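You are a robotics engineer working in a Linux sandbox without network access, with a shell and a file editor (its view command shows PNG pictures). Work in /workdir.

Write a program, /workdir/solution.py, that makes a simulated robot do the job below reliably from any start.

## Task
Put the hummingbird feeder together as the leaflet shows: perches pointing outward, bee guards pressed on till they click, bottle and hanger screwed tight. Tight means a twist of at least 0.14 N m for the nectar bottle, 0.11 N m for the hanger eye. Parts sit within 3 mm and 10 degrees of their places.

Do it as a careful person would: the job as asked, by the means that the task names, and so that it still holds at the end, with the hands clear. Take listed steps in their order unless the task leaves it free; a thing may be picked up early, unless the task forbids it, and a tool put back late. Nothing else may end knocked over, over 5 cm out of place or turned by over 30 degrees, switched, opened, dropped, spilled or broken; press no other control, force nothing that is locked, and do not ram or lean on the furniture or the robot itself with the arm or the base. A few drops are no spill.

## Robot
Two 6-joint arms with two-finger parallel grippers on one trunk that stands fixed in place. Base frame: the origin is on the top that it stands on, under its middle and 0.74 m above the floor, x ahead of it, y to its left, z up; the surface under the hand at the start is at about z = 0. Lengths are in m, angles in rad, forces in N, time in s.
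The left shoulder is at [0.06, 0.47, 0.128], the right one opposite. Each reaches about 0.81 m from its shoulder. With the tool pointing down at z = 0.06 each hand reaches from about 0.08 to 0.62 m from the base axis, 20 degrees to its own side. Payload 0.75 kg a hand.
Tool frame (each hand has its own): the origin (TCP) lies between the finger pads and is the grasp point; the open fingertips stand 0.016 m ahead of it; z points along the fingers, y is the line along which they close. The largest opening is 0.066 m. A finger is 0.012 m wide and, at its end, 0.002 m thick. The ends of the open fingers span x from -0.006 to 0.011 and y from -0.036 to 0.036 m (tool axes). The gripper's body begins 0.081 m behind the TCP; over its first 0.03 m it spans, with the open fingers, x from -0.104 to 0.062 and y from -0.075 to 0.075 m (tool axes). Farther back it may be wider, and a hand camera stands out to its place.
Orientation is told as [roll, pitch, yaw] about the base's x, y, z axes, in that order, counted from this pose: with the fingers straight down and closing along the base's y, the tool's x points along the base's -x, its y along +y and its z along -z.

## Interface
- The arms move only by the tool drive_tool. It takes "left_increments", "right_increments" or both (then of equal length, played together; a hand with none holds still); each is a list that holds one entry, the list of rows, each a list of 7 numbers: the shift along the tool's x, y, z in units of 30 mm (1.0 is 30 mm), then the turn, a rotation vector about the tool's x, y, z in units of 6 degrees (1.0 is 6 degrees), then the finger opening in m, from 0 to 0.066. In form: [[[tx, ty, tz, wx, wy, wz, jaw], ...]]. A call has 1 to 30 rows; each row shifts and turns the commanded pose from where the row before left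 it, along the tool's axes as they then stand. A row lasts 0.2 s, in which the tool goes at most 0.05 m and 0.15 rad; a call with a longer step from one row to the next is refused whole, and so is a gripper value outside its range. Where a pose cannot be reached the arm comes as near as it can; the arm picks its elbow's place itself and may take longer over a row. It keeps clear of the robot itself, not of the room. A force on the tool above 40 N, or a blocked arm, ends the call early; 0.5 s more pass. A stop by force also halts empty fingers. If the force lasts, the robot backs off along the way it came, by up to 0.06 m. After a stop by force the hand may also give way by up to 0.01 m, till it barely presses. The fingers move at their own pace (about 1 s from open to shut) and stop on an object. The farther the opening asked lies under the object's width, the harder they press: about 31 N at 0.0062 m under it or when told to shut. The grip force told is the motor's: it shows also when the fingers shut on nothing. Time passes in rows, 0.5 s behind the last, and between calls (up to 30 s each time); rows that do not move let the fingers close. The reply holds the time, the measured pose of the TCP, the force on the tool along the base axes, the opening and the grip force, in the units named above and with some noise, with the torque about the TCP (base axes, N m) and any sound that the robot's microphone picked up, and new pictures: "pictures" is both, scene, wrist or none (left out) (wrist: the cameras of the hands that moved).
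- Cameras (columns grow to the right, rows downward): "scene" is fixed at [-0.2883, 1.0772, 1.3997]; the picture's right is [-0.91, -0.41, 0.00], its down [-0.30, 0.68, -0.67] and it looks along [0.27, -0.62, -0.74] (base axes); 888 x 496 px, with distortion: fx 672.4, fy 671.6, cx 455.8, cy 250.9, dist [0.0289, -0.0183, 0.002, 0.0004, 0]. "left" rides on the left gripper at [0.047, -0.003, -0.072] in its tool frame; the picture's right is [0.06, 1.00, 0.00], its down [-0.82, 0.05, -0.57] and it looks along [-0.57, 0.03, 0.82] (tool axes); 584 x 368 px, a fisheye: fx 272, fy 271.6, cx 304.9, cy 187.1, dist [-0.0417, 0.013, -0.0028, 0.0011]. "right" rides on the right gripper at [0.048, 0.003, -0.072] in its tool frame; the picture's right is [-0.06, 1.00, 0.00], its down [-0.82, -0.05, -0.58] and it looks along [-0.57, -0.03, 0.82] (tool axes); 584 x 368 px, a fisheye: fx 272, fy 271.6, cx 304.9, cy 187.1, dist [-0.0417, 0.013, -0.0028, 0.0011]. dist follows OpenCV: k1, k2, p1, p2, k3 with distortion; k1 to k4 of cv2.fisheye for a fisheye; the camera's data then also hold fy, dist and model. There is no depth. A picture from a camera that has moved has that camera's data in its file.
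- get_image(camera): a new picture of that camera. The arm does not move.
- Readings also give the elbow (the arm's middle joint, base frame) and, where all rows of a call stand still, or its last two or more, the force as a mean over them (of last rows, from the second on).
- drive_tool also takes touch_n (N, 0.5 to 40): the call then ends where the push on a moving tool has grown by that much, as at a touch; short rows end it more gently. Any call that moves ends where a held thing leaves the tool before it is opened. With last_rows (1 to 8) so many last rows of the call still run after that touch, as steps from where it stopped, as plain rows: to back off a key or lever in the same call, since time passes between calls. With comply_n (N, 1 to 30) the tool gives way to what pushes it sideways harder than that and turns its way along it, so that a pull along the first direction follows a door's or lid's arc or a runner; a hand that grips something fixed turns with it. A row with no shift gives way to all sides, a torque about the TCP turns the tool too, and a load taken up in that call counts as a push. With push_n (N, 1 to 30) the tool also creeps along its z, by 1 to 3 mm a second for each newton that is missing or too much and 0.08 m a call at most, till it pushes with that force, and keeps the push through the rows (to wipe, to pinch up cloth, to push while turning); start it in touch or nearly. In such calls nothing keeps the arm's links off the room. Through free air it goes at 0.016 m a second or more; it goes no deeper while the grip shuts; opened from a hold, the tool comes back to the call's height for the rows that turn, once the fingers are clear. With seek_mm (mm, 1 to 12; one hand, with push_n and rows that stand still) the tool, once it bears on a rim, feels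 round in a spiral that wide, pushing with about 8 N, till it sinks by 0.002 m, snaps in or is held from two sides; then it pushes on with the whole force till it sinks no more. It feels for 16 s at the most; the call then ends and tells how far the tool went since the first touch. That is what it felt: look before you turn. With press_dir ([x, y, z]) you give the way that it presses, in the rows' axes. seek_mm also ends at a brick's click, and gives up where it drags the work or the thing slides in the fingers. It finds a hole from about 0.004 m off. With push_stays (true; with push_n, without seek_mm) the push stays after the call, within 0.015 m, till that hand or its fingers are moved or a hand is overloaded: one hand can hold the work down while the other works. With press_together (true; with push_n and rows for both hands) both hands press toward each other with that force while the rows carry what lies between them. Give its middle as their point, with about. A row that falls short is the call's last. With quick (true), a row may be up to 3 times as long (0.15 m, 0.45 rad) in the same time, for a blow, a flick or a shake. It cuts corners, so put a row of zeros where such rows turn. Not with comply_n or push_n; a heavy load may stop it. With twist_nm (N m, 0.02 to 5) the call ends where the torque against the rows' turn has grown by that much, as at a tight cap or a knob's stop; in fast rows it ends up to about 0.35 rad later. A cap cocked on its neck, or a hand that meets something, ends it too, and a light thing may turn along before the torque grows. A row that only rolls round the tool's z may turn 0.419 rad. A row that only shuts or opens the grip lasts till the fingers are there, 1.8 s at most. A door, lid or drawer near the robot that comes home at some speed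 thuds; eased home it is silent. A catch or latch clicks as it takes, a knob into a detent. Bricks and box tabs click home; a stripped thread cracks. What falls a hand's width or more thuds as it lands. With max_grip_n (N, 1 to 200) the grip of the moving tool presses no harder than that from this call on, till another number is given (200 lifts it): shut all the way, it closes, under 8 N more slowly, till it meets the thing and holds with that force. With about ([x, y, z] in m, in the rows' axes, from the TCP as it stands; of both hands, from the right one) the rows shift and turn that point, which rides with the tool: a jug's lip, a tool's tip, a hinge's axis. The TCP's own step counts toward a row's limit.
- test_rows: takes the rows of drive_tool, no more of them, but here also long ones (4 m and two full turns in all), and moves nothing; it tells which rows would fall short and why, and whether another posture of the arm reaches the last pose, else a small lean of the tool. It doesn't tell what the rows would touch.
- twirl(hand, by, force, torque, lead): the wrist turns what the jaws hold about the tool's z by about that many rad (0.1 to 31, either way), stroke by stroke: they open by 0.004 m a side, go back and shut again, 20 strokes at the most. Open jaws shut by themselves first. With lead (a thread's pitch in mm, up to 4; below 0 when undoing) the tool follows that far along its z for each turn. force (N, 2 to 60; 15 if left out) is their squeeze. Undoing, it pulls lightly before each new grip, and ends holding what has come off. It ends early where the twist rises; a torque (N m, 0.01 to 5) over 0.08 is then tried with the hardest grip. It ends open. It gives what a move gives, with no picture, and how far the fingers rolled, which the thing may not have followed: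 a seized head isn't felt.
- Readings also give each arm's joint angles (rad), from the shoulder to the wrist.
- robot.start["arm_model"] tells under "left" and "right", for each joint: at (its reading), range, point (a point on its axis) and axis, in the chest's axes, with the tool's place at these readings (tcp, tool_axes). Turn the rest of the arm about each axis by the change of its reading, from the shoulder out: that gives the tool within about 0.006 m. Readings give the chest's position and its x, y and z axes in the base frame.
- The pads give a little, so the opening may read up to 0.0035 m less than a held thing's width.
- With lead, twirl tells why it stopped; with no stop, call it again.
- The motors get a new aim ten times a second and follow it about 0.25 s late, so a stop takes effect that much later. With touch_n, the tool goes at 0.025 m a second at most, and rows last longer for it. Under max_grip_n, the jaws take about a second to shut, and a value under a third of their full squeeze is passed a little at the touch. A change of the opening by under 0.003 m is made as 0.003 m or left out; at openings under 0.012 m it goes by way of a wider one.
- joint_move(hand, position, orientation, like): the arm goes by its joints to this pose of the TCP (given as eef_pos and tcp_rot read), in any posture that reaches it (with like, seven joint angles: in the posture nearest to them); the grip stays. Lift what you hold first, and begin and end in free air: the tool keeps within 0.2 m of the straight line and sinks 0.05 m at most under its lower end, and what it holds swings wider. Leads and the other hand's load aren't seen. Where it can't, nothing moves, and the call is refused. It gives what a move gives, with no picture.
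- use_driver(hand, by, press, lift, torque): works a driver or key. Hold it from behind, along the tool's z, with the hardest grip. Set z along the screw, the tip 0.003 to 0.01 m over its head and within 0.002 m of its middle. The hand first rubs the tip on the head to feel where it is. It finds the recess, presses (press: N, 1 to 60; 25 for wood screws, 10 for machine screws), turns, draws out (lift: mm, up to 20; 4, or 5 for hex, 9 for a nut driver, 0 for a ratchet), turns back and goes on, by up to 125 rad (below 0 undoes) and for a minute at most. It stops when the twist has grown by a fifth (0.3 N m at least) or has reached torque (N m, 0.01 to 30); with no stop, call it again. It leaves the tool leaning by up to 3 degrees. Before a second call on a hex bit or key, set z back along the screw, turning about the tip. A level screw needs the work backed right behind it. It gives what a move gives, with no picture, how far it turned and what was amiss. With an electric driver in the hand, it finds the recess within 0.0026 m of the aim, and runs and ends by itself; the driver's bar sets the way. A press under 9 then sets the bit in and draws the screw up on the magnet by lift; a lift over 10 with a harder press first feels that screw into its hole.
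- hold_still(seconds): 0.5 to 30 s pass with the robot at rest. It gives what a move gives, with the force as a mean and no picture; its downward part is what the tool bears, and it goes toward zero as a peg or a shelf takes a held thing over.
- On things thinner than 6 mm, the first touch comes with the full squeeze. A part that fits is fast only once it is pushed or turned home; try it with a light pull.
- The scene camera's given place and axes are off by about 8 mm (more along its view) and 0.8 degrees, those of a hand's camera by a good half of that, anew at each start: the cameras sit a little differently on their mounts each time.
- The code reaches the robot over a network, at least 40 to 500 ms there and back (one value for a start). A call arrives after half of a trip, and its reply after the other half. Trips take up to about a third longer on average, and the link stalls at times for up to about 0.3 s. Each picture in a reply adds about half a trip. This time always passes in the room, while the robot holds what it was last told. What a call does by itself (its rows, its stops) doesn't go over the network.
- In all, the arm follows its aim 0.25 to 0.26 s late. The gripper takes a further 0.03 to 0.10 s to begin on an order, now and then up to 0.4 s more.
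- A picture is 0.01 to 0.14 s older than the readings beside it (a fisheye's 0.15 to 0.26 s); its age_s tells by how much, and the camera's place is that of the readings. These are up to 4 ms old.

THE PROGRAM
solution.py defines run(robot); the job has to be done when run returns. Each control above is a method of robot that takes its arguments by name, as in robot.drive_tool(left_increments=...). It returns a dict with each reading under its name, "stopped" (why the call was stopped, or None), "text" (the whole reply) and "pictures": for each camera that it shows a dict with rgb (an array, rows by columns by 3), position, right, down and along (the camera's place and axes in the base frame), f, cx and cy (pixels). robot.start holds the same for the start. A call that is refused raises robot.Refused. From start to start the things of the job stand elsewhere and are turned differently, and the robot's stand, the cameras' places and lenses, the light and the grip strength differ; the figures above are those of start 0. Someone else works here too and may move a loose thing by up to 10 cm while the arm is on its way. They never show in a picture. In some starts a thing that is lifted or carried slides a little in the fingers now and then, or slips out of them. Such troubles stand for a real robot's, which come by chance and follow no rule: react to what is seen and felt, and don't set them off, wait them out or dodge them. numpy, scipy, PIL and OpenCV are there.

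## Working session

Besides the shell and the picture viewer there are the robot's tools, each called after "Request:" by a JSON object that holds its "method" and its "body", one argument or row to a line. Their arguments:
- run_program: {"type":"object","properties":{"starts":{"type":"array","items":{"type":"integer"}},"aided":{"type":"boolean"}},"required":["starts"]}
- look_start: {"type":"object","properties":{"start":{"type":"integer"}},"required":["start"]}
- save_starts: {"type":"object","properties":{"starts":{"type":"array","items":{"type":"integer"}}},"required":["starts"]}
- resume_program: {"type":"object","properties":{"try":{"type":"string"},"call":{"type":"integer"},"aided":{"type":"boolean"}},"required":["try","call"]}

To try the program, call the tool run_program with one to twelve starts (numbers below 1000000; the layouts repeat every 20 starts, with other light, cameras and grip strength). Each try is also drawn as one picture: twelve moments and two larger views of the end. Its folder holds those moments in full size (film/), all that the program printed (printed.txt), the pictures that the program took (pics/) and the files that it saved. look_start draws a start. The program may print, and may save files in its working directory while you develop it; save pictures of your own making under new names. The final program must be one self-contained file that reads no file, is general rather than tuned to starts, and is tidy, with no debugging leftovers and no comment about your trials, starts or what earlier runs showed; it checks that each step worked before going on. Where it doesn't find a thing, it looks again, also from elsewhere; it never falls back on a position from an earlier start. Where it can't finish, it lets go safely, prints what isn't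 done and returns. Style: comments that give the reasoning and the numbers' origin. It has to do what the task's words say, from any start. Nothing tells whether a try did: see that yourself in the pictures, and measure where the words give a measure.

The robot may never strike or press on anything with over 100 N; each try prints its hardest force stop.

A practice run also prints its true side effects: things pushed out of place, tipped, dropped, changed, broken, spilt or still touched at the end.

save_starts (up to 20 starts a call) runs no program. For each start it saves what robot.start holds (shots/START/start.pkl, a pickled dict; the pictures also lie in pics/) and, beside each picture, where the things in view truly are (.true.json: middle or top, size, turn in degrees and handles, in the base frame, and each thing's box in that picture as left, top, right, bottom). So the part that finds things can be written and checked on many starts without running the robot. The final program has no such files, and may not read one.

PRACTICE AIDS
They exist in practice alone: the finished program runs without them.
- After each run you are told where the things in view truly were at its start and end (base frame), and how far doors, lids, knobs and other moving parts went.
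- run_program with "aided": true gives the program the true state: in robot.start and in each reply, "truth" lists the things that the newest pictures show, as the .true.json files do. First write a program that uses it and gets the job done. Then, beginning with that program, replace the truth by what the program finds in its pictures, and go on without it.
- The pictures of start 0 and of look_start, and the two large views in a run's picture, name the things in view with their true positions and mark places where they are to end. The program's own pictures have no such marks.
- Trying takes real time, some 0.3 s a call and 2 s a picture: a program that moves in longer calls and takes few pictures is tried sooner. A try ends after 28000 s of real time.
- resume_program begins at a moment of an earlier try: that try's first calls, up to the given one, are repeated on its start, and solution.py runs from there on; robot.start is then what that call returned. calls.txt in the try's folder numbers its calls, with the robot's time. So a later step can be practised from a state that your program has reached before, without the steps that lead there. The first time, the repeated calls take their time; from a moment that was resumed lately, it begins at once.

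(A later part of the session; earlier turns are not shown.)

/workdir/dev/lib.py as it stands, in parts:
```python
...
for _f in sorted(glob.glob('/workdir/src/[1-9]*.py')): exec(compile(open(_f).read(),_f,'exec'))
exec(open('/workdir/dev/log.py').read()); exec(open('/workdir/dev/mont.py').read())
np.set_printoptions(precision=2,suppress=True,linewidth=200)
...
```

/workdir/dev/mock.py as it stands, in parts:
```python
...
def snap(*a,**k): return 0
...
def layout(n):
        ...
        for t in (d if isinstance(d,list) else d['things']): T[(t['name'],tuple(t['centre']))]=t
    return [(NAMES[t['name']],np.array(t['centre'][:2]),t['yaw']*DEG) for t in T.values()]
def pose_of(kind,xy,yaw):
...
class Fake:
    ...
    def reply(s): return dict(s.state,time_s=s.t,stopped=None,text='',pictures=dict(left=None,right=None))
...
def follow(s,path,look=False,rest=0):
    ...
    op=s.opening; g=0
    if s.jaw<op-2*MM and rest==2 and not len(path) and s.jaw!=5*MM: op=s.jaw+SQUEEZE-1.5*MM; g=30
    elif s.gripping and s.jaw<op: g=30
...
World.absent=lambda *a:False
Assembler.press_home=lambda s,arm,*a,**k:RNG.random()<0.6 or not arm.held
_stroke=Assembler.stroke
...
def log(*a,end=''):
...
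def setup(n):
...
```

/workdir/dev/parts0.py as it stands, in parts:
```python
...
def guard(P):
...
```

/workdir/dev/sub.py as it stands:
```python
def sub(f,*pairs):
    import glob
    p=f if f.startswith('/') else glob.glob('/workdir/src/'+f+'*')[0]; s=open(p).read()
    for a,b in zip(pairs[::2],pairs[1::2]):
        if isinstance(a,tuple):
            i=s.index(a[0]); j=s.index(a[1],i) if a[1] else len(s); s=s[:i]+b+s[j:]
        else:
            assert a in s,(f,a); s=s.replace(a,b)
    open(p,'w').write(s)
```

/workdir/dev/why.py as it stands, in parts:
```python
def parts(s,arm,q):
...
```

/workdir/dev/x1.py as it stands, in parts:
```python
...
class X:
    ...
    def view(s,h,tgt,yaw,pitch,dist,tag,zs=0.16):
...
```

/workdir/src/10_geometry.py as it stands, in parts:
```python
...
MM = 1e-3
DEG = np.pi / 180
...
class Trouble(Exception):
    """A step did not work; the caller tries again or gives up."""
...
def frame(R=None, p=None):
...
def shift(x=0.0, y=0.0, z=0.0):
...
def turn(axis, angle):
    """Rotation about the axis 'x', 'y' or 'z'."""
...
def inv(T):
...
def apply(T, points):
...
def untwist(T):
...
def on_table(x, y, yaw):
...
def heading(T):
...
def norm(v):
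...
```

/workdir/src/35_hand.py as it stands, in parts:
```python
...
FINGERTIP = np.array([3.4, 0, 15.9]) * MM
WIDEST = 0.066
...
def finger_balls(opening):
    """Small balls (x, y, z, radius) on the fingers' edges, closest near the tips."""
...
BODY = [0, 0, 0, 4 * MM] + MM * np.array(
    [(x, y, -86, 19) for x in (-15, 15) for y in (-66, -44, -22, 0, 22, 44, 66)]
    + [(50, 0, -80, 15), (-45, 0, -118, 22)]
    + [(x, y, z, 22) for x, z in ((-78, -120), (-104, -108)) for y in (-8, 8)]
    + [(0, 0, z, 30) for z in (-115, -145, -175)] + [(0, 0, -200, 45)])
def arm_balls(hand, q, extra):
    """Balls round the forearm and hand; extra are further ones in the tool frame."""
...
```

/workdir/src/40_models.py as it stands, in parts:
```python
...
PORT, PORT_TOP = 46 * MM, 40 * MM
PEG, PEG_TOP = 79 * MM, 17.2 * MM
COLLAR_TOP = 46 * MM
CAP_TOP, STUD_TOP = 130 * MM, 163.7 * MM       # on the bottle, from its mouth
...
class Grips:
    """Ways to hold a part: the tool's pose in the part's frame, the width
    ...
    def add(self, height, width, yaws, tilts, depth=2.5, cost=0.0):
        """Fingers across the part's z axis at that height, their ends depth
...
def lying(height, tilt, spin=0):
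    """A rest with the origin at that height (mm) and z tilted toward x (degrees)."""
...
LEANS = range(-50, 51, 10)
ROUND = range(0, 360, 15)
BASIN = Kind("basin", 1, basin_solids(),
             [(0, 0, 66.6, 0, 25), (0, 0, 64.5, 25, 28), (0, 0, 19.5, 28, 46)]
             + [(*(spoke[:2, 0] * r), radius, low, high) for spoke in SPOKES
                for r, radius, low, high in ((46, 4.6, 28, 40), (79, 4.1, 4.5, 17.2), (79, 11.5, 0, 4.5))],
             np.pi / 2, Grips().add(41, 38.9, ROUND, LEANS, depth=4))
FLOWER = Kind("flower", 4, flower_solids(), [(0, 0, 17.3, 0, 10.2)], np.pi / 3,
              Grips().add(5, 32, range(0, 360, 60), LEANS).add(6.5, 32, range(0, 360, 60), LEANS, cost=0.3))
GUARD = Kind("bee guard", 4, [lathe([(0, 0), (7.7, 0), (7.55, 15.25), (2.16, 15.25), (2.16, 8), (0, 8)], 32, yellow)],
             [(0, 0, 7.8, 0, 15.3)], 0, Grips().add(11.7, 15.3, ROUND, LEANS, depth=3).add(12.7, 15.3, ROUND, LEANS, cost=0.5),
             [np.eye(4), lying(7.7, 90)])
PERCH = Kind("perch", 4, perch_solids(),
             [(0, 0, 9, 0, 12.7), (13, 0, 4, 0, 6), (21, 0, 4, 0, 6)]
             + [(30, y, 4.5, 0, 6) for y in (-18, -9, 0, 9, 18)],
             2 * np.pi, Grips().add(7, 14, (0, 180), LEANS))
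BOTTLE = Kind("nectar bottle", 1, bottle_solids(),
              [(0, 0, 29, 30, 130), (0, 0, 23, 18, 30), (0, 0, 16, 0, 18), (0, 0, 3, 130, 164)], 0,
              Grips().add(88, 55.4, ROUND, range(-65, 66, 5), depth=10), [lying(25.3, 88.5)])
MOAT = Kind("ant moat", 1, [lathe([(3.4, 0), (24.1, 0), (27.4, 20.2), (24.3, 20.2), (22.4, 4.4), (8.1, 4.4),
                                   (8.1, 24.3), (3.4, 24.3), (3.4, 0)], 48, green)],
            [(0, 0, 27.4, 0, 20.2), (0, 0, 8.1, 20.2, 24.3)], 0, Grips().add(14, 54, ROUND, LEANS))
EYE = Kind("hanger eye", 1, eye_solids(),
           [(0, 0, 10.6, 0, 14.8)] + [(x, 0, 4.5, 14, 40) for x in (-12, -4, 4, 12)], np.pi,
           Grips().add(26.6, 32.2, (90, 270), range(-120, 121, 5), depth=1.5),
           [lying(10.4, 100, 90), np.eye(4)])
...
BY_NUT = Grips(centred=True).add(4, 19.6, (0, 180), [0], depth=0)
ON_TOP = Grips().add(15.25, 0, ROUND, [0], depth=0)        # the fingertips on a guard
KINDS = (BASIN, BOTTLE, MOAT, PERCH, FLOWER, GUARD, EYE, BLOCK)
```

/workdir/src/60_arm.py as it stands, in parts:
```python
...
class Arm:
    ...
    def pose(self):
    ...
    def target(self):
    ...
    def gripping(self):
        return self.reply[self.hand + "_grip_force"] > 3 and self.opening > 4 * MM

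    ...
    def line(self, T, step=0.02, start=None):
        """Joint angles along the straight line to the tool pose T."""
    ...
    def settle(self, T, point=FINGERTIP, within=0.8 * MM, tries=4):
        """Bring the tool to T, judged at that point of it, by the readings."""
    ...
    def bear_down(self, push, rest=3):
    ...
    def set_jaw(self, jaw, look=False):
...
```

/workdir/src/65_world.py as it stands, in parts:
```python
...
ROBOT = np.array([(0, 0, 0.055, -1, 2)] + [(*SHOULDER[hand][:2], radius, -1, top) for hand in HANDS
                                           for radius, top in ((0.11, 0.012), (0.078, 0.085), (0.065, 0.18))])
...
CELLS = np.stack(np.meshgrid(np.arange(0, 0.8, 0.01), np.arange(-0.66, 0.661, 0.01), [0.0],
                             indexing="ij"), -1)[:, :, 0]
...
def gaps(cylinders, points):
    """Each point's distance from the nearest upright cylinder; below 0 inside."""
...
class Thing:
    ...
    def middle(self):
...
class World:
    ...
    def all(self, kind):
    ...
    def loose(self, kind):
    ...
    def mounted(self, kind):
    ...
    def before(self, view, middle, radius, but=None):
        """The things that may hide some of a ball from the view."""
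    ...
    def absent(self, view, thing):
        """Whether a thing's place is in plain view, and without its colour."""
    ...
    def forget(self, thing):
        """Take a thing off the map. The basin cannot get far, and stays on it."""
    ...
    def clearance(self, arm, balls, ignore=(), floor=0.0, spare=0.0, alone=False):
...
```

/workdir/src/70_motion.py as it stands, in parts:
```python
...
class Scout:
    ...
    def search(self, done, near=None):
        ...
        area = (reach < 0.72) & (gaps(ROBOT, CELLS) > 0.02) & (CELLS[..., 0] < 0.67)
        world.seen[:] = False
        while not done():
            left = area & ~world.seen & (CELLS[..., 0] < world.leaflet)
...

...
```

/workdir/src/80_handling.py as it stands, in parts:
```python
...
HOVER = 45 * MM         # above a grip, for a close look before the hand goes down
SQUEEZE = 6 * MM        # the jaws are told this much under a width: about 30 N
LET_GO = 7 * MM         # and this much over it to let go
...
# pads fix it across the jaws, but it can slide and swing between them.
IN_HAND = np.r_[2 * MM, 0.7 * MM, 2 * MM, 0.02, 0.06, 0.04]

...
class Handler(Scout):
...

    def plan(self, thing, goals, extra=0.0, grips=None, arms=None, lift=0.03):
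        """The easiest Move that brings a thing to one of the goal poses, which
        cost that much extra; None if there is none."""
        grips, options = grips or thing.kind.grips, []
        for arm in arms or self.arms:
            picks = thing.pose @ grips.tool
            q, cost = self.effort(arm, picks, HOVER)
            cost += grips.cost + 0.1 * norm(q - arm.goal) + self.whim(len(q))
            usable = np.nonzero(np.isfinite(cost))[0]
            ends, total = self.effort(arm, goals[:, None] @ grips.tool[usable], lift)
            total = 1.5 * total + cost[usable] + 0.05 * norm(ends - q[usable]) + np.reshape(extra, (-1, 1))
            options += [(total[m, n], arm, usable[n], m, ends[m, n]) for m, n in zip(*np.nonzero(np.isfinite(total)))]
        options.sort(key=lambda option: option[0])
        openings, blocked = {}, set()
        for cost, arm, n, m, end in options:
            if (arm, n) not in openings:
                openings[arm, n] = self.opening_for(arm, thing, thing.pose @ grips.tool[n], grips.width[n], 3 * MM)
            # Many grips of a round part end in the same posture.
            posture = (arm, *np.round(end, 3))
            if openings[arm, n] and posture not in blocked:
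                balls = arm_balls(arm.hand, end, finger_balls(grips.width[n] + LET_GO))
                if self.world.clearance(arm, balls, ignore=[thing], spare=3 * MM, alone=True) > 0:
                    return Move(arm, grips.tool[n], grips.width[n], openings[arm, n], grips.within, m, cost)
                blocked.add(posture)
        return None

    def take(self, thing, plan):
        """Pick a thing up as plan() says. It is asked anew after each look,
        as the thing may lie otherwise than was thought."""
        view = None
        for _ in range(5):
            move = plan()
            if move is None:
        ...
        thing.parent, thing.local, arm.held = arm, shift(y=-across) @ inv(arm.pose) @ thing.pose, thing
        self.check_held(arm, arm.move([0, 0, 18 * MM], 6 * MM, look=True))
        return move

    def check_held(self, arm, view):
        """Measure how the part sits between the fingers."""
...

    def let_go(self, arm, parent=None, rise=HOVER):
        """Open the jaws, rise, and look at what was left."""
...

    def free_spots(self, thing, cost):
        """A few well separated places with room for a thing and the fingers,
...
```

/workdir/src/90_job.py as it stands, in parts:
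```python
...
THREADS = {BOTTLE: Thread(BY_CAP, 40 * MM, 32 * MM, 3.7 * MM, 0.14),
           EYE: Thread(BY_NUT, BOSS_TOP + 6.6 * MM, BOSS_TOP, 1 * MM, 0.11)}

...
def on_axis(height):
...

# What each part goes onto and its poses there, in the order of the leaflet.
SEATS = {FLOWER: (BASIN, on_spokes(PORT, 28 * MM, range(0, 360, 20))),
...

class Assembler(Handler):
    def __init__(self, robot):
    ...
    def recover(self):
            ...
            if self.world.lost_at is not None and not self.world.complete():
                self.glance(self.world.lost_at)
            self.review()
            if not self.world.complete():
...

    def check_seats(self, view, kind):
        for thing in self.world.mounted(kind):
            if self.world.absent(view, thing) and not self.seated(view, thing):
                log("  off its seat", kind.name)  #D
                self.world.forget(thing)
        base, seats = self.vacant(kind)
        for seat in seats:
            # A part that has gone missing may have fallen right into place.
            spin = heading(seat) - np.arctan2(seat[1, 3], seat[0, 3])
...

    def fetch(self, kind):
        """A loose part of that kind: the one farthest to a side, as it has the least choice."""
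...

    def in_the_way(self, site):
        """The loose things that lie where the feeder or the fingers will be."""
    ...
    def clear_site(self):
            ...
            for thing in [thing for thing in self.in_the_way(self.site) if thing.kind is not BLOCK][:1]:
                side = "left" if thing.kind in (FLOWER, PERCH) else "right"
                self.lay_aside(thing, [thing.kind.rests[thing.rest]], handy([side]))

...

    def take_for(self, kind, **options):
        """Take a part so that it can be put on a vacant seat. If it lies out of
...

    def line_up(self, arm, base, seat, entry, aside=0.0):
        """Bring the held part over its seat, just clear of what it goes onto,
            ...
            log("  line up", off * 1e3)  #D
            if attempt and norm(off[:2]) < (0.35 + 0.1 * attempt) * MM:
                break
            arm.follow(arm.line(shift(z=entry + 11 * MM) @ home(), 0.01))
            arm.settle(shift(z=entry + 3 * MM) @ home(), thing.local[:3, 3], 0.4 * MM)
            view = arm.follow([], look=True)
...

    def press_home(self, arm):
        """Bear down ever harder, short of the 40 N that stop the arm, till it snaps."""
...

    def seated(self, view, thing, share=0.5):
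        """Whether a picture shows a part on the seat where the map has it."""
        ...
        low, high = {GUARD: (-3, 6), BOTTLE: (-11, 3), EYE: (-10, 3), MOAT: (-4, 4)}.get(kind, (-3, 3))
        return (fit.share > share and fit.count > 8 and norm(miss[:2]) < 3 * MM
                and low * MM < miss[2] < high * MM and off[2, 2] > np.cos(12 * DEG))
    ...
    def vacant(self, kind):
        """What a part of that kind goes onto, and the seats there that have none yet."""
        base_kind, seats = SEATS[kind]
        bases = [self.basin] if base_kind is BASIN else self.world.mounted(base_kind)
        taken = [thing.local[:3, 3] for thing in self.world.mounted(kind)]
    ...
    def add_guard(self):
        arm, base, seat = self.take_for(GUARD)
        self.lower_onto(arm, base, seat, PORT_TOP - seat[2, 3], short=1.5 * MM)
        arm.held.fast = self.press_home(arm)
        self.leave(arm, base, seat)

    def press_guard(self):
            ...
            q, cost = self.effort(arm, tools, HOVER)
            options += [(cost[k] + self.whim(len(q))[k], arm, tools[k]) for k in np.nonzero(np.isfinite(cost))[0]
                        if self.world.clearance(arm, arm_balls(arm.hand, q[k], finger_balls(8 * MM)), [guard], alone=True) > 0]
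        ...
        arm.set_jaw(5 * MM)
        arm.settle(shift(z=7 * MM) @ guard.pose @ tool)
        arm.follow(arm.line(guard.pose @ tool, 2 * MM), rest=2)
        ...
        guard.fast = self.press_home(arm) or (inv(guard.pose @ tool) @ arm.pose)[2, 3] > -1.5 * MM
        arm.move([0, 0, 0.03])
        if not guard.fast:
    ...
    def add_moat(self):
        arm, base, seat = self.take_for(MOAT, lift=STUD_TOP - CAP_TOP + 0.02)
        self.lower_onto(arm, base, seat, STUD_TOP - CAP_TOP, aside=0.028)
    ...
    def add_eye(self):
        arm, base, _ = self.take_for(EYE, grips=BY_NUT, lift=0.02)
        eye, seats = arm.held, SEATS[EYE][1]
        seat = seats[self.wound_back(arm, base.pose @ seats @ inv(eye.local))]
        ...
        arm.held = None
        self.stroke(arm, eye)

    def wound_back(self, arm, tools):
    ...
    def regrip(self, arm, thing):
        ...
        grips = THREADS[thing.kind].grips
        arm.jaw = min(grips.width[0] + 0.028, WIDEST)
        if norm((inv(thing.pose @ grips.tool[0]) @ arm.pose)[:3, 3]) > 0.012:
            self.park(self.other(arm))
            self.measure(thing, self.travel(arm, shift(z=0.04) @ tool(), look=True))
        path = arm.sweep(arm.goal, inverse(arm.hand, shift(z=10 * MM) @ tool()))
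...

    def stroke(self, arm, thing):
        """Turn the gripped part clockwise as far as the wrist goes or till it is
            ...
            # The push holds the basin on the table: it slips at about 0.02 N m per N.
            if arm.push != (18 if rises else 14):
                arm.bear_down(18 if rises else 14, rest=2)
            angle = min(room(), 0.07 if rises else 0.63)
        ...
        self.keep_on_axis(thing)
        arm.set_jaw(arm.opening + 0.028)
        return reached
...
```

```bash
cd /workdir; python3 - <<'E'
exec(open('/workdir/dev/sub.py').read())
sub('/workdir/dev/mock.py',"t['yaw']*DEG) for","(t['yaw']+{'nectar bottle':96,'hanger eye':-90}.get(t['name'],0))*DEG) for")
sub('40','''Grips().add(88, 55.4, ROUND, range(-65, 66, 5), depth=10), [lying(25.3, 88.5)])''',
'''Grips().add(88, 55.4, ROUND, [*range(-65, 66, 5), -105, -90, -75, 75, 90, 105], depth=10),
              [lying(25.3, 88.5)])''',
'''ON_TOP = ''','''BY_RING = Grips(centred=True).add(16.3, 6.1, (0, 180), [0], depth=0)       # like a wing nut
ON_TOP = ''')
sub('60','self.opening > 4 * MM','self.opening > 2 * MM')
sub('80','''SQUEEZE = 6 * MM        # the jaws are told this much under a width: about 30 N''',
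'''SQUEEZE = 10 * MM       # the jaws are told this much under a width: their full force''',
'0.02, 0.06, 0.04]','0.02, 0.03, 0.04]',
('        grips, options = grips or','    def take('),'''        grips, options = grips or thing.kind.grips, []
        for arm in self.arms:
            q, cost = self.effort(arm, thing.pose @ grips.tool, HOVER)
            cost += grips.cost + 0.1 * norm(q - arm.goal) + self.whim(len(q))
            usable = np.nonzero(np.isfinite(cost))[0]
            ends, total = self.effort(arm, goals[:, None] @ grips.tool[usable], lift)
            total = 1.5 * total + cost[usable] + 0.05 * norm(ends - q[usable]) + np.reshape(extra, (-1, 1))
            options += [(total[m, n], arm, usable[n], m, ends[m, n]) for m, n in zip(*np.nonzero(np.isfinite(total)))]
        options.sort(key=lambda option: option[0])
        openings, blocked = {}, set()
        for cost, arm, n, m, end in options:
            if (arm, n) not in openings:
                openings[arm, n] = self.opening_for(arm, thing, thing.pose @ grips.tool[n], grips.width[n], 3 * MM)
            # Many grips of a round part end in the same posture.
            if openings[arm, n] and len(blocked) < 3000 and (arm, *np.round(end, 3)) not in blocked:
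                balls = arm_balls(arm.hand, end, finger_balls(grips.width[n] + LET_GO))
                if self.world.clearance(arm, balls, ignore=[thing], spare=3 * MM, alone=True) > 0:
                    return Move(arm, grips.tool[n], grips.width[n], openings[arm, n], grips.within, m, cost)
                blocked.add((arm, *np.round(end, 3)))
        return None

    def prospect(self, poses, goals, grips, lift=0.03):
        """For each pose of a part, the cost of bringing it on to the best of
        the goals, going by the arms' reach alone."""
        return np.min([self.effort(arm, poses[:, None] @ grips.tool, HOVER)[1] + grips.cost
                       + 1.5 * self.effort(arm, goals[:, None] @ grips.tool, lift)[1].min(0)
                       for arm in self.arms], (0, 2))

''','grips=None, arms=None, lift=0.03','grips=None, lift=0.03',
'''self.check_held(arm, arm.move([0, 0, 18 * MM], 6 * MM, look=True))''','''self.check_held(arm, arm.move([0, 0, 18 * MM], 6 * MM, look=True), fresh=True)''',
('    def check_held(','    def let_go('),'''    def check_held(self, arm, view, fresh=False):
        """Measure how the part sits between the fingers. The first picture, with
        the bare table behind, tells it best; later ones count only where
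        they show plainly that the part has slid."""
        thing = arm.held
        if not arm.gripping:
            raise Trouble(f"the {thing.kind.name} has slipped out of the fingers")

        def fit_from(slide=(0, 0, 0), swing=0, spread=IN_HAND):
            guess = view.tool @ frame(p=FINGERTIP + slide) @ turn("y", swing) @ frame(p=-FINGERTIP) @ thing.local
            return view.fit(thing.kind.close, guess, spread, axes=view.tool @ frame(p=FINGERTIP), reaches=(5, 3, 2, 2))

        fit = fit_from(spread=IN_HAND if fresh else IN_HAND / 30)
        first = fit  #D
        if fit.share < 0.8:
            slid = max((fit_from(np.array([x, 0, z]) * MM, swing) for swing in (0, -0.15, 0.15, -0.3, 0.3)
                        for x, z in ((0, 0), (-3, 0), (3, 0), (0, 3), (0, -3), (0, 6))), key=lambda f: f.count)
            if slid.count > 1.25 * fit.count + 5 and slid.share > fit.share + 0.15:
                fit, fresh = slid, True
        change = untwist(inv(view.tool) @ fit.place @ inv(thing.local)) if fit.count else 0  #D
        log("  held", "share %.2f %.2f n %d" % (fit.share, fit.inner, fit.count), "" if fit is first else "SLID from %.2f %d" % (first.share, first.count), "d", ((apply(inv(view.tool) @ fit.place, thing.kind.middle) - apply(thing.local, thing.kind.middle)) * 1e3).round(1), np.degrees(change[3:]).round(1) if fit.count else 0, truth_of(arm, thing, fit.place), snap("held", view, [fit]))  #D
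        if fresh and fit.share > 0.5:
            thing.local = inv(view.tool) @ fit.place

''',
('    def free_spots(',None),'''    def resting_poses(self, thing):
        """Poses in which a thing could lie with room for the fingers round it:
        many near it, and fewer far off."""
        kind, points = thing.kind, CELLS[::2, ::2].reshape(-1, 3)
        room = kind.radius + 0.022
        free = ((gaps(ROBOT, points) > room + 0.04) & (norm(points - self.site[:3, 3]) > KEEP_CLEAR + kind.radius + 0.01)
                & (points[:, 0] < 0.56 - kind.radius) & (points[:, 0] > 0.07) & (np.abs(points[:, 1]) < 0.5))
        for other in self.world.things:
            if other is not thing:
                free &= norm(points[:, :2] - other.middle[:2]) > room + other.kind.radius
        points, spots = points[free], []
        away = norm(points[:, :2] - thing.middle[:2])
        for k in np.argsort(away):
            if len(spots) < 16 and all(norm(points[k] - spot) > 0.03 + 0.2 * away[k] for spot in spots):
                spots.append(points[k])
        if not spots:
            raise Trouble(f"there is no room for the {kind.name}")
        return np.array([on_table(*spot[:2], yaw * DEG) @ frame(p=-apply(rest, kind.middle) * [1, 1, 0]) @ rest
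                         for spot in spots for rest in kind.rests for yaw in ROUND[::2]])

    def shift_to(self, thing, goals, extra=0.0):
        move = self.take(thing, lambda: self.plan(thing, goals, extra))
        self.put_down(move.arm, goals[move.goal])

    def nearest_rest(self, arm, thing):
        """A pose on a free spot in which the hand can leave what it holds; if
        the fingers are in the way, a little above the table."""
        goals = self.resting_poses(thing) if thing.kind is not BASIN else np.array([thing.levelled])
        q, cost = self.effort(arm, goals @ inv(thing.local), 0.03, level=0.5)
        cost += 0.3 * norm(q - arm.goal) + 3 * norm(goals[:, :3, 3] - thing.middle)
        for rise in (0, 4 * MM, 10 * MM, 20 * MM):
            for k in np.argsort(cost)[:np.isfinite(cost).sum()]:
                balls = arm_balls(arm.hand, q[k], finger_balls(arm.opening + LET_GO)) + [0, 0, rise, 0]
                if self.world.clearance(arm, balls, floor=-2 * MM, alone=True) > 0:
                    return shift(z=rise) @ goals[k]
        raise Trouble(f"there is nowhere to put the {thing.kind.name}")
''')
sub('90','EYE: Thread(BY_NUT,','EYE: Thread(BY_RING,',
('# What each part goes onto','class Assembler'),'''# What each part goes onto, its poses there, the grips that serve, and how
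# high it is held over them first; in the order of the leaflet.
Seats = collections.namedtuple("Seats", "base poses grips lift")
SEATS = {FLOWER: Seats(BASIN, on_spokes(PORT, 28 * MM, range(0, 360, 20)), FLOWER.grips, 0.03),
         GUARD: Seats(BASIN, on_spokes(PORT, 33 * MM, ROUND), GUARD.grips, 0.03),
         PERCH: Seats(BASIN, on_spokes(PEG, 4.5 * MM, [0]), PERCH.grips, 0.03),
         BOTTLE: Seats(BASIN, on_axis(THREADS[BOTTLE].loose), BOTTLE.grips, 0.03),
         MOAT: Seats(BOTTLE, on_axis(CAP_TOP), MOAT.grips, STUD_TOP - CAP_TOP + 0.02),
         EYE: Seats(MOAT, on_axis(THREADS[EYE].loose), BY_NUT, 0.02)}
LEVELS = {BASIN: 0, BOTTLE: THREADS[BOTTLE].home, MOAT: THREADS[BOTTLE].home + CAP_TOP}


''',
('    def check_seats(','        base, seats = self.vacant(kind)'),'''    def check_seats(self, view, kind):
        # What is fast cannot come off, nor can what lies under it.
        for thing in self.world.mounted(kind):
            held_down = thing.fast or (kind is FLOWER and self.world.mounted(GUARD))
            if not held_down and self.world.absent(view, thing) and not self.seated(view, thing):
                log("  off its seat", kind.name)  #D
                self.world.forget(thing)
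''',
'''                self.glance(self.world.lost_at)
''','''                view = self.glance(self.world.lost_at, 0.16)
                for kind in SEATS if view else ():
                    self.check_seats(view, kind)
''',
('    def fetch(','    def in_the_way('),'''    def lay_aside(self, thing, depth=0):
        """Move a part to a free spot from which it can go on to its seat, if need
        be by way of one more such spot. If it is hemmed in, its neighbour goes first."""
        seats, goals = SEATS[thing.kind], self.resting_poses(thing)
        ends = self.site @ shift(z=LEVELS[seats.base]) @ (self.vacant(thing.kind)[1] if seats.base is BASIN else seats.poses)
        onward = self.prospect(goals, ends, seats.grips, seats.lift)
        onward = np.minimum(onward, 12 + self.prospect(goals, goals[np.argsort(onward)[:24]], thing.kind.grips))
        extra = np.minimum(onward, 40) + 3 * norm(goals[:, :3, 3] - thing.middle)
        if self.plan(thing, goals, extra):
            return self.shift_to(thing, goals, extra)
        apart = {other: gaps(other.kind.hull, apply(inv(other.pose), thing.middle)) for other in self.world.things
                 if other.kind in SEATS and other.parent is None and other is not thing}
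        if depth == 2 or min(apart.values(), default=1) > 0.1:
            raise Trouble(f"the {thing.kind.name} cannot be got at")
        return self.lay_aside(min(apart, key=apart.get), depth + 1)

''',
'''                side = "left" if thing.kind in (FLOWER, PERCH) else "right"
                self.lay_aside(thing, [thing.kind.rests[thing.rest]], handy([side]))''','''                self.lay_aside(thing)''',
('    def take_for(','    def line_up('),'''    def take_for(self, kind):
        """Take a part so that it can be put on a vacant seat. If it lies out of
        that hand's reach or on a wrong side, it is first laid elsewhere."""
        def plan(thing):
            return self.plan(thing, base.pose @ seats, grips=SEATS[kind].grips, lift=SEATS[kind].lift)

        base, seats = self.vacant(kind)
        for fussy in (8, 8, 14, 14, np.inf):
            if not self.search(lambda: self.world.loose(kind), self.world.lost_at):
                raise Trouble(f"a {kind.name} is not to be found")
            # The one farthest to a side goes first, as it has the least choice of seats.
            things = sorted(self.world.loose(kind), key=lambda thing: -abs(thing.middle[1]))
            for thing in things:
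                move = plan(thing)
                if move and move.cost < fussy:
                    move = self.take(thing, lambda: plan(thing))
                    return move.arm, base, seats[move.goal]
            self.lay_aside(things[self.attempt % len(things)])
        raise Trouble(f"no way to take the {kind.name}")

''',
'''            arm.follow(arm.line(shift(z=entry + 11 * MM) @ home(), 0.01))
            arm.settle(shift(z=entry + 3 * MM) @ home(), thing.local[:3, 3], 0.4 * MM)''',
'''            arm.follow(arm.line(shift(z=entry + 13 * MM) @ home(), 0.01))
            arm.settle(shift(z=entry + 5 * MM) @ home(), thing.local[:3, 3])''',
'(0.35 + 0.1 * attempt) * MM','(0.6 + 0.1 * attempt) * MM',
('    def press_home(','    def seated('),'''    def press_home(self, arm, pushes):
        """Bear down ever harder till it clicks, or the fingers slide."""
        clicks, level = arm.clicks, arm.pose[2, 3]
        for push in pushes:
            arm.bear_down(push)
            log("  press", push, (arm.pose[:3, 3] - arm.target[:3, 3]) * 1e3, arm.reply[arm.hand + "_wrist_force"])  #D
            if arm.clicks > clicks or arm.pose[2, 3] < level - 4 * MM:
                break
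        arm.bear_down(0)

''',
'''        return (fit.share > share and''','''        # The dark moat shows little of its outline against the fingers.
        return (fit.share > share - 0.15 * (kind is MOAT) and''',
'''        base_kind, seats = SEATS[kind]
''','''        base_kind, seats = SEATS[kind][:2]
''',
'''        self.lower_onto(arm, base, seat, PORT_TOP - seat[2, 3], short=1.5 * MM)
        arm.held.fast = self.press_home(arm)
''','''        clicks = arm.clicks
        self.lower_onto(arm, base, seat, PORT_TOP - seat[2, 3], short=1.5 * MM)
        if arm.clicks == clicks:
            self.press_home(arm, (6, 11, 16, 21))
        arm.held.fast = arm.clicks > clicks
''',
'''[(cost[k] + self.whim(len(q))[k], arm, tools[k])''','''[(cost[k] + 0.2 * norm(q[k] - arm.goal) + self.whim(len(q))[k], arm, tools[k])''',
('''        arm.settle(shift(z=7 * MM) @ guard.pose @ tool)''','''        arm.move([0, 0, 0.03])'''),'''        arm.settle(shift(z=9 * MM) @ guard.pose @ tool)
        clicks = arm.clicks
        arm.follow(arm.line(guard.pose @ tool, 2 * MM), rest=2)
        if arm.clicks == clicks:
            # A push fit takes 25 N at the most, and 40 N would stop the arm.
            self.press_home(arm, (6, 11, 16, 21, 25, 28))
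        # One that has borne the whole push and is down on its flower had clicked before.
        guard.fast = arm.clicks > clicks or abs((inv(guard.pose @ tool) @ arm.pose)[2, 3]) < 2.5 * MM
''',
'self.take_for(MOAT, lift=STUD_TOP - CAP_TOP + 0.02)','self.take_for(MOAT)',
'self.take_for(EYE, grips=BY_NUT, lift=0.02)','self.take_for(EYE)','SEATS[EYE][1]','SEATS[EYE].poses',
'        self.stroke(arm, eye)\n','        self.stroke(arm, eye, push=8)\n',
'''        arm.jaw = min(grips.width[0] + 0.028, WIDEST)
        if norm((inv(thing.pose @ grips.tool[0]) @ arm.pose)[:3, 3]) > 0.012:
            self.park(self.other(arm))
''','''        if norm((inv(thing.pose @ grips.tool[0]) @ arm.pose)[:3, 3]) < 0.025:
            arm.follow(arm.line(shift(z=thing.pose[2, 3] + grips.tool[0, 2, 3] + 8 * MM - arm.target[2, 3]) @ arm.target))
            arm.set_jaw(WIDEST)
        else:
            self.park(self.other(arm))
            arm.jaw = WIDEST
''',
'def stroke(self, arm, thing):','def stroke(self, arm, thing, push=14):',
'''            if arm.push != (18 if rises else 14):
                arm.bear_down(18 if rises else 14, rest=2)''','''            if arm.push != push + 4 * bool(rises):
                arm.bear_down(push + 4 * bool(rises), rest=2)''',
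'arm.set_jaw(arm.opening + 0.028)','arm.set_jaw(arm.opening + 0.012)')
sub('70','''        world.seen[:] = False
        while not done():''','''        if not done():
            world.seen[:] = False
        while not done():''') if 0 else None
open('/workdir/dev/log.py','a').write('''
def truth_of(arm, thing, pose):
    m = apply(pose, thing.kind.middle); T = [t for t in arm.reply.get("truth", []) if thing.kind.name in t["name"]]
    if not T: return ""
    t = min(T, key=lambda t: norm(np.array(t["centre"]) - m))
    return "TRUE d %s tilt %.0f/%.0f" % (((np.array(t["centre"]) - m) * 1e3).round(), t["tilt"], np.degrees(np.arccos(min(pose[2, 2], 1))))
''')
sub('/workdir/dev/mock.py',"Assembler.press_home=lambda s,arm,*a,**k:RNG.random()<0.6 or not arm.held","def ph(s,arm,p): arm.clicks+=RNG.random()<0.6\nAssembler.press_home=ph",
"op=s.jaw+SQUEEZE-1.5*MM","op=(s.jaw or -3.9*MM)+SQUEEZE-1.5*MM"," and s.jaw!=5*MM"," and traceback.extract_stack()[-3].name in ('take','regrip')")
E
python3 dev/check.py | grep -v "unused local"; (timeout 570 python3 dev/mock.py 0 1 2 3 4 5 6 7 8 9 > /tmp/m1 2>&1 &) ; timeout 570 python3 dev/mock.py 10 11 12 13 14 15 16 17 18 19 > /tmp/m2 2>&1; sleep 5; cat /tmp/m1 /tmp/m2 | cut -c1-300
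```

```text
unused globals ['offline', 'run', 'time']
unknown attrs ['BORDER_REPLICATE', 'CC_STAT_WIDTH', 'GaussianBlur', 'INTER_CUBIC', 'LINE_AA', 'MORPH_OPEN', 'Refused', '__dict__', 'arm', 'as_euler', 'as_matrix', 'as_rotvec', 'at', 'choice', 'circle', 'connectedComponentsWithStats', 'default_rng', 'format_exc', 'from_euler', 'from_matrix', 'from_rotvec', 'getcwd', 'grip', 'imwrite', 'makedirs', 'morphologyEx', 'namedtuple', 'pitch', 'product', 'remap', 'svd', 'tight', 'warpAffine']
unused methods []
0: ok sim 1123 cpu 6 puts {'up_basin': 1, 'perch': 1, 'eye': 2} maxcost 20 body gap 2 settle/add_perch
1: ok sim 1071 cpu 6 puts {'up_basin': 1, 'perch': 1, 'eye': 1} maxcost 7 body gap -6 regrip/tighten_bottle
2: T1128: 'no way to take the hanger eye'); T1271: 'no way to take the hanger eye'); T1406: 'no way to take the hanger eye'); T1543: 'no way to take the hanger eye'); T1679: 'no way to take the hanger eye'); T1816: 'no way to take the hanger eye'); T1951: 'no way to take the hanger eye'); GIVE UP ad
3: ok sim 1083 cpu 6 puts {'up_basin': 2, 'eye': 1} maxcost 8 
4: ok sim 1100 cpu 7 puts {'up_basin': 2, 'eye': 2} maxcost 17 
5: ok sim 1096 cpu 10 puts {'up_basin': 3, 'eye': 1} maxcost 7 
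6: ok sim 1074 cpu 6 puts {'up_basin': 2, 'eye': 1} maxcost 7 
7: T805: 'the perch cannot be got at'); T808: 'the perch cannot be got at'); T810: 'the perch cannot be got at'); T813: 'the perch cannot be got at'); T816: 'the perch cannot be got at'); T819: 'the perch cannot be got at'); T822: 'the perch cannot be got at'); GIVE UP add_perch ['1 perch', '1 necta
8: ok sim 1071 cpu 7 puts {'up_basin': 2, 'eye': 1} maxcost 7 
10: ok sim 1086 cpu 7 puts {'up_basin': 1, 'eye': 2} maxcost 18 
11: T893: 'the hanger eye cannot be got at'); T896: 'the hanger eye cannot be got at'); T899: 'the hanger eye cannot be got at'); T905: 'the hanger eye cannot be got at'); T908: 'the hanger eye cannot be got at'); T910: 'the hanger eye cannot be got at'); T914: 'the hanger eye cannot be got at'); GI
12: ok sim 1133 cpu 8 puts {'up_basin': 2, 'perch': 1, 'eye': 1} maxcost 10 body gap 2 take/add_perch
13: T1111: 'no way to take the hanger eye'); T1248: 'no way to take the hanger eye'); T1387: 'no way to take the hanger eye'); T1525: 'no way to take the hanger eye'); T1664: 'no way to take the hanger eye'); T1802: 'no way to take the hanger eye'); T1945: 'no way to take the hanger eye'); GIVE UP a
14: ok sim 1085 cpu 6 puts {'up_basin': 1, 'eye': 1} maxcost 6 
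15: ok sim 1147 cpu 9 puts {'up_basin': 3, 'eye': 1} maxcost 7 
16: ok sim 1252 cpu 11 puts {'up_basin': 4, 'bottle': 1, 'eye': 3} maxcost 19 body gap -6 regrip/tighten_bottle
17: ok sim 1093 cpu 6 puts {'up_basin': 1, 'eye': 2} maxcost 17 
18: ok sim 1153 cpu 8 puts {'up_basin': 2, 'bottle': 1, 'eye': 2} maxcost 18 
19: ok sim 1105 cpu 6 puts {'up_basin': 3, 'eye': 1} maxcost 6 
```

```bash
cd /workdir; tail -1 /tmp/m1 | cut -c1-200; python3 - <<'E'
exec(open('/workdir/dev/mock.py').read().split("if __name__")[0]); exec(open('/workdir/dev/why.py').read())
def upto(n):
    S=setup(n)
    try:
        while S.next_step(): S.next_step()()
    except Trouble as e: print(n,e,'site',S.site[:2,3])
    return S
def whynot(S,t,grips=None,goals=None,lift=.03):
    grips=grips or t.kind.grips
    for arm in S.arms:
        picks=(t.pose if goals is None else goals[:,None])@grips.tool; picks=picks.reshape(-1,4,4); q,c=S.effort(arm,picks,HOVER if goals is None else lift); ok=np.nonzero(np.isfinite(c))[0]
        res=collections.Counter(); arm.jaw=arm.opening=grips.width[0]+.012
        for k in ok:
            p=parts(S,arm,q[k]).rsplit(' ',1); res['ok' if float(p[1])>0 else p[0]]+=1
        print('  ',t.kind.name,t.middle[:2],'rest',t.rest,'head %.0f'%(np.arctan2(*t.pose[1::-1,2])/DEG if t.kind is EYE and t.rest==0 else heading(t.pose)/DEG),arm.hand,len(ok),'%.1f'%c.min(),dict(res))
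for n,k in ((2,EYE),(13,EYE),(11,EYE),(7,PERCH)):
    S=upto(n); t=S.world.loose(k)[0]; whynot(S,t)
    if k is EYE and n!=11: whynot(S,t,BY_NUT); b,seats=S.vacant(EYE); whynot(S,t,BY_NUT,b.pose@seats,.02)
E
```

```text
9: ok sim 1193 cpu 10 puts {'up_basin': 5, 'eye': 1} maxcost 7 
2 no way to take the hanger eye site [ 0.21 -0.01]
   hanger eye [ 0.36 -0.08] rest 0 head 150 left 20 0.4 {'nectar bottle': 8, 'other': 9, 'ant moat': 2, 'floor': 1}
   hanger eye [ 0.36 -0.08] rest 0 head 150 right 34 0.0 {'nectar bottle': 14, 'ant moat': 5, 'floor': 11, 'ok': 4}
   hanger eye [ 0.36 -0.08] rest 0 head 150 left 0 inf {}
   hanger eye [ 0.36 -0.08] rest 0 head 150 right 0 inf {}
   hanger eye [ 0.36 -0.08] rest 0 head 150 left 46 0.6 {'ok': 42, 'other': 4}
   hanger eye [ 0.36 -0.08] rest 0 head 150 right 44 0.1 {'ok': 44}
13 no way to take the hanger eye site [ 0.21 -0.01]
   hanger eye [ 0.08 -0.14] rest 1 head -90 left 0 inf {}
   hanger eye [ 0.08 -0.14] rest 1 head -90 right 50 0.0 {'mast': 12, 'ok': 32, 'floor': 6}
   hanger eye [ 0.08 -0.14] rest 1 head -90 left 0 inf {}
   hanger eye [ 0.08 -0.14] rest 1 head -90 right 1 0.0 {'mast': 1}
   hanger eye [ 0.08 -0.14] rest 1 head -90 left 46 0.6 {'ok': 46}
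   hanger eye [ 0.08 -0.14] rest 1 head -90 right 44 0.1 {'ok': 44}
11 the hanger eye cannot be got at site [ 0.21 -0.01]
   hanger eye [0.53 0.06] rest 0 head 18 left 0 inf {}
   hanger eye [0.53 0.06] rest 0 head 18 right 0 inf {}
7 the perch cannot be got at site [ 0.21 -0.01]
   perch [0.19 0.44] rest 0 head 30 left 8 2.2 {'feet': 7, 'floor': 1}
   perch [0.19 0.44] rest 0 head 30 right 0 inf {}
```

```bash
cd /workdir; python3 - <<'E'
exec(open('/workdir/dev/sub.py').read())
sub('40','Grips().add(7, 14, (0, 180), LEANS))','Grips().add(7, 14, (0, 180), LEANS).add(10.5, 14, (90, 270), LEANS, cost=2))',
'range(-120, 121, 5), depth=1.5)','range(-160, 161, 5), depth=1.5)')
sub('80',('    def prospect(','    def take('),'''    def prospect(self, poses, goals, grips, lift=0.03):
        """For each pose of a part, the cost of bringing it on to the best of the
        goals, going by the arms' reach, the robot, the table and the feeder."""
        site, costs = self.site[:2, 3], []
        fixed = np.r_[ROBOT, [(*site, KEEP_CLEAR, 0, COLLAR_TOP), (*site, 0.03, 0, 0.23), (*site, 9, -1, 0)]]
        balls = np.r_[BODY[[0, 6, 7, 13, 14, 18, 19, 21, 23]], finger_balls(0.04)[[0, 1, 12, 13, 32, 33, 44, 45]]]
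        for arm in self.arms:
            picks = poses[:, None] @ grips.tool
            cost = (self.effort(arm, picks, HOVER)[1] + grips.cost
                    + 1.5 * self.effort(arm, goals[:, None] @ grips.tool, lift)[1].min(0))
            fine = np.isfinite(cost)
            points = balls[:, :3] @ picks[fine, :3, :3].transpose(0, 2, 1) + picks[fine, None, :3, 3]
            cost[fine] += np.where((gaps(fixed, points) > 1.3 * balls[:, 3]).all(1), 0, np.inf)
            costs.append(cost.min(1))
        return np.min(costs, 0)

''')
E
cat > dev/mm.sh <<'E'
#!/bin/bash
# mm.sh from to : mock on two cores
cd /workdir; export OMP_NUM_THREADS=1 OPENBLAS_NUM_THREADS=1
timeout 570 python3 dev/mock.py $(seq $1 2 $2) > /tmp/m1 2>&1 &
timeout 570 python3 dev/mock.py $(seq $(($1+1)) 2 $2) > /tmp/m2 2>&1; wait
cat /tmp/m1 /tmp/m2 | sort -n > /tmp/m; echo "clean: $(grep -c '^[0-9]*: ok' /tmp/m) of $(wc -l < /tmp/m)"; grep -v '^[0-9]*: ok' /tmp/m | sed "s/['()]//g" | cut -c1-200
E
chmod +x dev/mm.sh; dev/mm.sh 0 59; grep -o "body gap.*" /tmp/m | sort | uniq -c; grep -o "'eye': [0-9]" /tmp/m | sort | uniq -c; grep -o "maxcost [0-9]*" /tmp/m | sort -k2 -n | uniq -c | tr '\n' ';'
```

```text
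clean: 34 of 60
0: T1066: no way to take the hanger eye; T1203: no way to take the hanger eye; T1341: no way to take the hanger eye; T1477: no way to take the hanger eye; ok sim 1681 cpu 14 puts {up_basin: 1, perch: 
2: T1126: no way to take the hanger eye; T1267: no way to take the hanger eye; T1408: no way to take the hanger eye; T1549: no way to take the hanger eye; T1689: no way to take the hanger eye; T1829: 
4: T1039: no way to take the hanger eye; T1177: no way to take the hanger eye; T1316: no way to take the hanger eye; T1458: no way to take the hanger eye; T1597: no way to take the hanger eye; T1736: 
7: T805: the perch cannot be got at; T808: the perch cannot be got at; T810: the perch cannot be got at; T813: the perch cannot be got at; T816: the perch cannot be got at; T819: the perch cannot be g
10: T1020: no way to take the hanger eye; T1158: no way to take the hanger eye; T1298: no way to take the hanger eye; T1437: no way to take the hanger eye; ok sim 1638 cpu 14 puts {up_basin: 1, eye: 2
11: T1034: no way to take the hanger eye; T1171: no way to take the hanger eye; T1309: no way to take the hanger eye; T1451: no way to take the hanger eye; T1590: no way to take the hanger eye; T1728:
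16: T1161: no way to take the hanger eye; T1298: no way to take the hanger eye; T1435: no way to take the hanger eye; T1573: no way to take the hanger eye; T1710: no way to take the hanger eye; T1847:
17: T1025: no way to take the hanger eye; T1164: no way to take the hanger eye; ok sim 1367 cpu 10 puts {up_basin: 1, eye: 12} maxcost 41 
18: T1088: no way to take the hanger eye; T1227: no way to take the hanger eye; T1364: no way to take the hanger eye; T1501: no way to take the hanger eye; T1637: no way to take the hanger eye; ok sim
20: T1057: no way to take the hanger eye; T1202: no way to take the hanger eye; T1344: no way to take the hanger eye; T1484: no way to take the hanger eye; ok sim 1718 cpu 26 puts {up_basin: 2, eye: 2
23: T909: no way to take the hanger eye; T913: the hanger eye cannot be got at; T916: the hanger eye cannot be got at; T918: the hanger eye cannot be got at; T921: the hanger eye cannot be got at; T92
24: T1011: no way to take the hanger eye; T1149: no way to take the hanger eye; T1298: no way to take the hanger eye; T1439: no way to take the hanger eye; T1577: no way to take the hanger eye; T1720:
26: T1049: no way to take the hanger eye; T1187: no way to take the hanger eye; T1326: no way to take the hanger eye; T1468: no way to take the hanger eye; T1606: no way to take the hanger eye; T1745:
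28: T916: no way to take the hanger eye; T921: the hanger eye cannot be got at; T923: the hanger eye cannot be got at; T926: the hanger eye cannot be got at; T932: the hanger eye cannot be got at; T93
31: T780: no way to take the perch; T1147: no way to take the hanger eye; T1302: no way to take the hanger eye; T1456: no way to take the hanger eye; T1597: no way to take the hanger eye; T1736: no wa
32: T837: the nectar bottle cannot be made out; ok sim 1216 cpu 7 puts {up_basin: 2, eye: 3} maxcost 42 
37: T922: the hanger eye cannot be got at; T925: the hanger eye cannot be got at; T927: the hanger eye cannot be got at; T934: the hanger eye cannot be got at; T937: the hanger eye cannot be got at; T
41: T1126: no way to take the hanger eye; ok sim 1302 cpu 13 puts {up_basin: 3, bottle: 1, eye: 6} maxcost 40 body gap -6 regrip/tighten_bottle
42: T1070: no way to take the hanger eye; T1221: no way to take the hanger eye; ok sim 1361 cpu 13 puts {up_basin: 3, eye: 10} maxcost 40 
45: T1047: no way to take the hanger eye; T1186: no way to take the hanger eye; T1327: no way to take the hanger eye; ok sim 1585 cpu 10 puts {up_basin: 1, perch: 1, eye: 19} maxcost 41 
48: T1081: no way to take the hanger eye; ok sim 1298 cpu 9 puts {up_basin: 2, eye: 7} maxcost 41 
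51: T1127: no way to take the hanger eye; T1278: no way to take the hanger eye; T1416: no way to take the hanger eye; ok sim 1643 cpu 23 puts {up_basin: 2, bottle: 1, eye: 17} maxcost 43 
54: T1091: no way to take the hanger eye; T1229: no way to take the hanger eye; T1368: no way to take the hanger eye; ok sim 1635 cpu 13 puts {up_basin: 2, eye: 19} maxcost 41 body gap -6 regrip/tight
56: T1082: no way to take the hanger eye; T1222: no way to take the hanger eye; ok sim 1432 cpu 10 puts {up_basin: 1, bottle: 1, eye: 12} maxcost 41 body gap -6 regrip/tighten_bottle
57: T1134: no way to take the hanger eye; T1275: no way to take the hanger eye; T1413: no way to take the hanger eye; ok sim 1618 cpu 16 puts {up_basin: 3, bottle: 1, eye: 17} maxcost 42 body gap 1 tr
59: T1073: no way to take the hanger eye; T1215: no way to take the hanger eye; T1353: no way to take the hanger eye; T1494: no way to take the hanger eye; T1635: no way to take the hanger eye; ok sim
      1 body gap -21 travel/add_moat
      9 body gap -6 regrip/tighten_bottle
      1 body gap 1 settle/add_bottle
      1 body gap 1 settle/add_flower
      1 body gap 1 take/add_flower
      1 body gap 1 travel/add_flower
      1 body gap 2 settle/add_eye
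      1 body gap 2 settle/add_perch
      1 body gap 2 take/add_perch
     37 'eye': 1
      8 'eye': 2
      9 'eye': 3
      1 'eye': 6
      1 'eye': 7
      2 maxcost 4;      4 maxcost 6;     15 maxcost 7;      7 maxcost 8;      1 maxcost 9;      2 maxcost 10;      7 maxcost 40;     12 maxcost 41;      7 maxcost 42;      3 maxcost 43;
```

```bash
cd /workdir; python3 - <<'E'
exec(open('/workdir/dev/sub.py').read())
sub('80','balls = np.r_[BODY[[0, 6, 7, 13, 14, 18, 19, 21, 23]], finger','balls = np.r_[BODY[[0, 6, 7, 13, 14, 18, 19, 21, 23]] + [0, 0, 0, 5 * MM], finger','> 1.3 * balls[:, 3]','> balls[:, 3]')
E
cat > dev/dbg.py <<'E'
exec(open('/workdir/dev/mock.py').read().split("if __name__")[0]); exec(open('/workdir/dev/why.py').read())
def upto(n):
    S=setup(n)
    try:
        while S.next_step(): S.next_step()()
    except Trouble as e: print(n,e,'site',S.site[:2,3])
    return S
def whynot(S,t,grips=None,goals=None,lift=.03):
    grips=grips or t.kind.grips
    for arm in S.arms:
        picks=(t.pose if goals is None else goals[:,None])@grips.tool; picks=picks.reshape(-1,4,4); q,c=S.effort(arm,picks,HOVER if goals is None else lift); ok=np.nonzero(np.isfinite(c))[0]
        res=collections.Counter(); arm.jaw=arm.opening=grips.width[0]+.012
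        for k in ok:
            p=parts(S,arm,q[k]).rsplit(' ',1); res['ok' if float(p[1])>0 else p[0]]+=1
        if len(ok): print('  ',t.kind.name,t.middle[:2],'rest',t.rest,'head %.0f'%(np.arctan2(*t.pose[1::-1,2])/DEG if t.kind in (EYE,BOTTLE) and t.rest==0 else heading(t.pose)/DEG),arm.hand,len(ok),'%.1f'%c.min(),dict(res))
E
dev/mm.sh 0 39 | cut -c1-130;  grep -o "'eye': [0-9]*" /tmp/m | sort | uniq -c | tr '\n' ';'; grep -o "maxcost [0-9]*" /tmp/m | sort -k2 -n | uniq -c | tr '\n' ';'
```

```text
clean: 34 of 40
7: T805: the perch cannot be got at; T808: the perch cannot be got at; T810: the perch cannot be got at; T813: the perch cannot be
23: T909: no way to take the hanger eye; T913: the hanger eye cannot be got at; T916: the hanger eye cannot be got at; T918: the h
28: T916: no way to take the hanger eye; T921: the hanger eye cannot be got at; T923: the hanger eye cannot be got at; T926: the h
31: T780: no way to take the perch; ok sim 1209 cpu 10 puts {up_basin: 3, perch: 1, bottle: 1, eye: 2} maxcost 18 
32: T837: the nectar bottle cannot be made out; ok sim 1205 cpu 6 puts {up_basin: 2, eye: 3} maxcost 20 
37: T922: the hanger eye cannot be got at; T925: the hanger eye cannot be got at; T927: the hanger eye cannot be got at; T934: the
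     21 'eye': 1;     13 'eye': 2;      2 'eye': 3;      2 maxcost 4;      3 maxcost 6;     10 maxcost 7;      5 maxcost 8;      1 maxcost 9;      1 maxcost 10;     10 maxcost 18;      3 maxcost 19;      3 maxcost 20;      1 maxcost 21;      1 maxcost 22;
```

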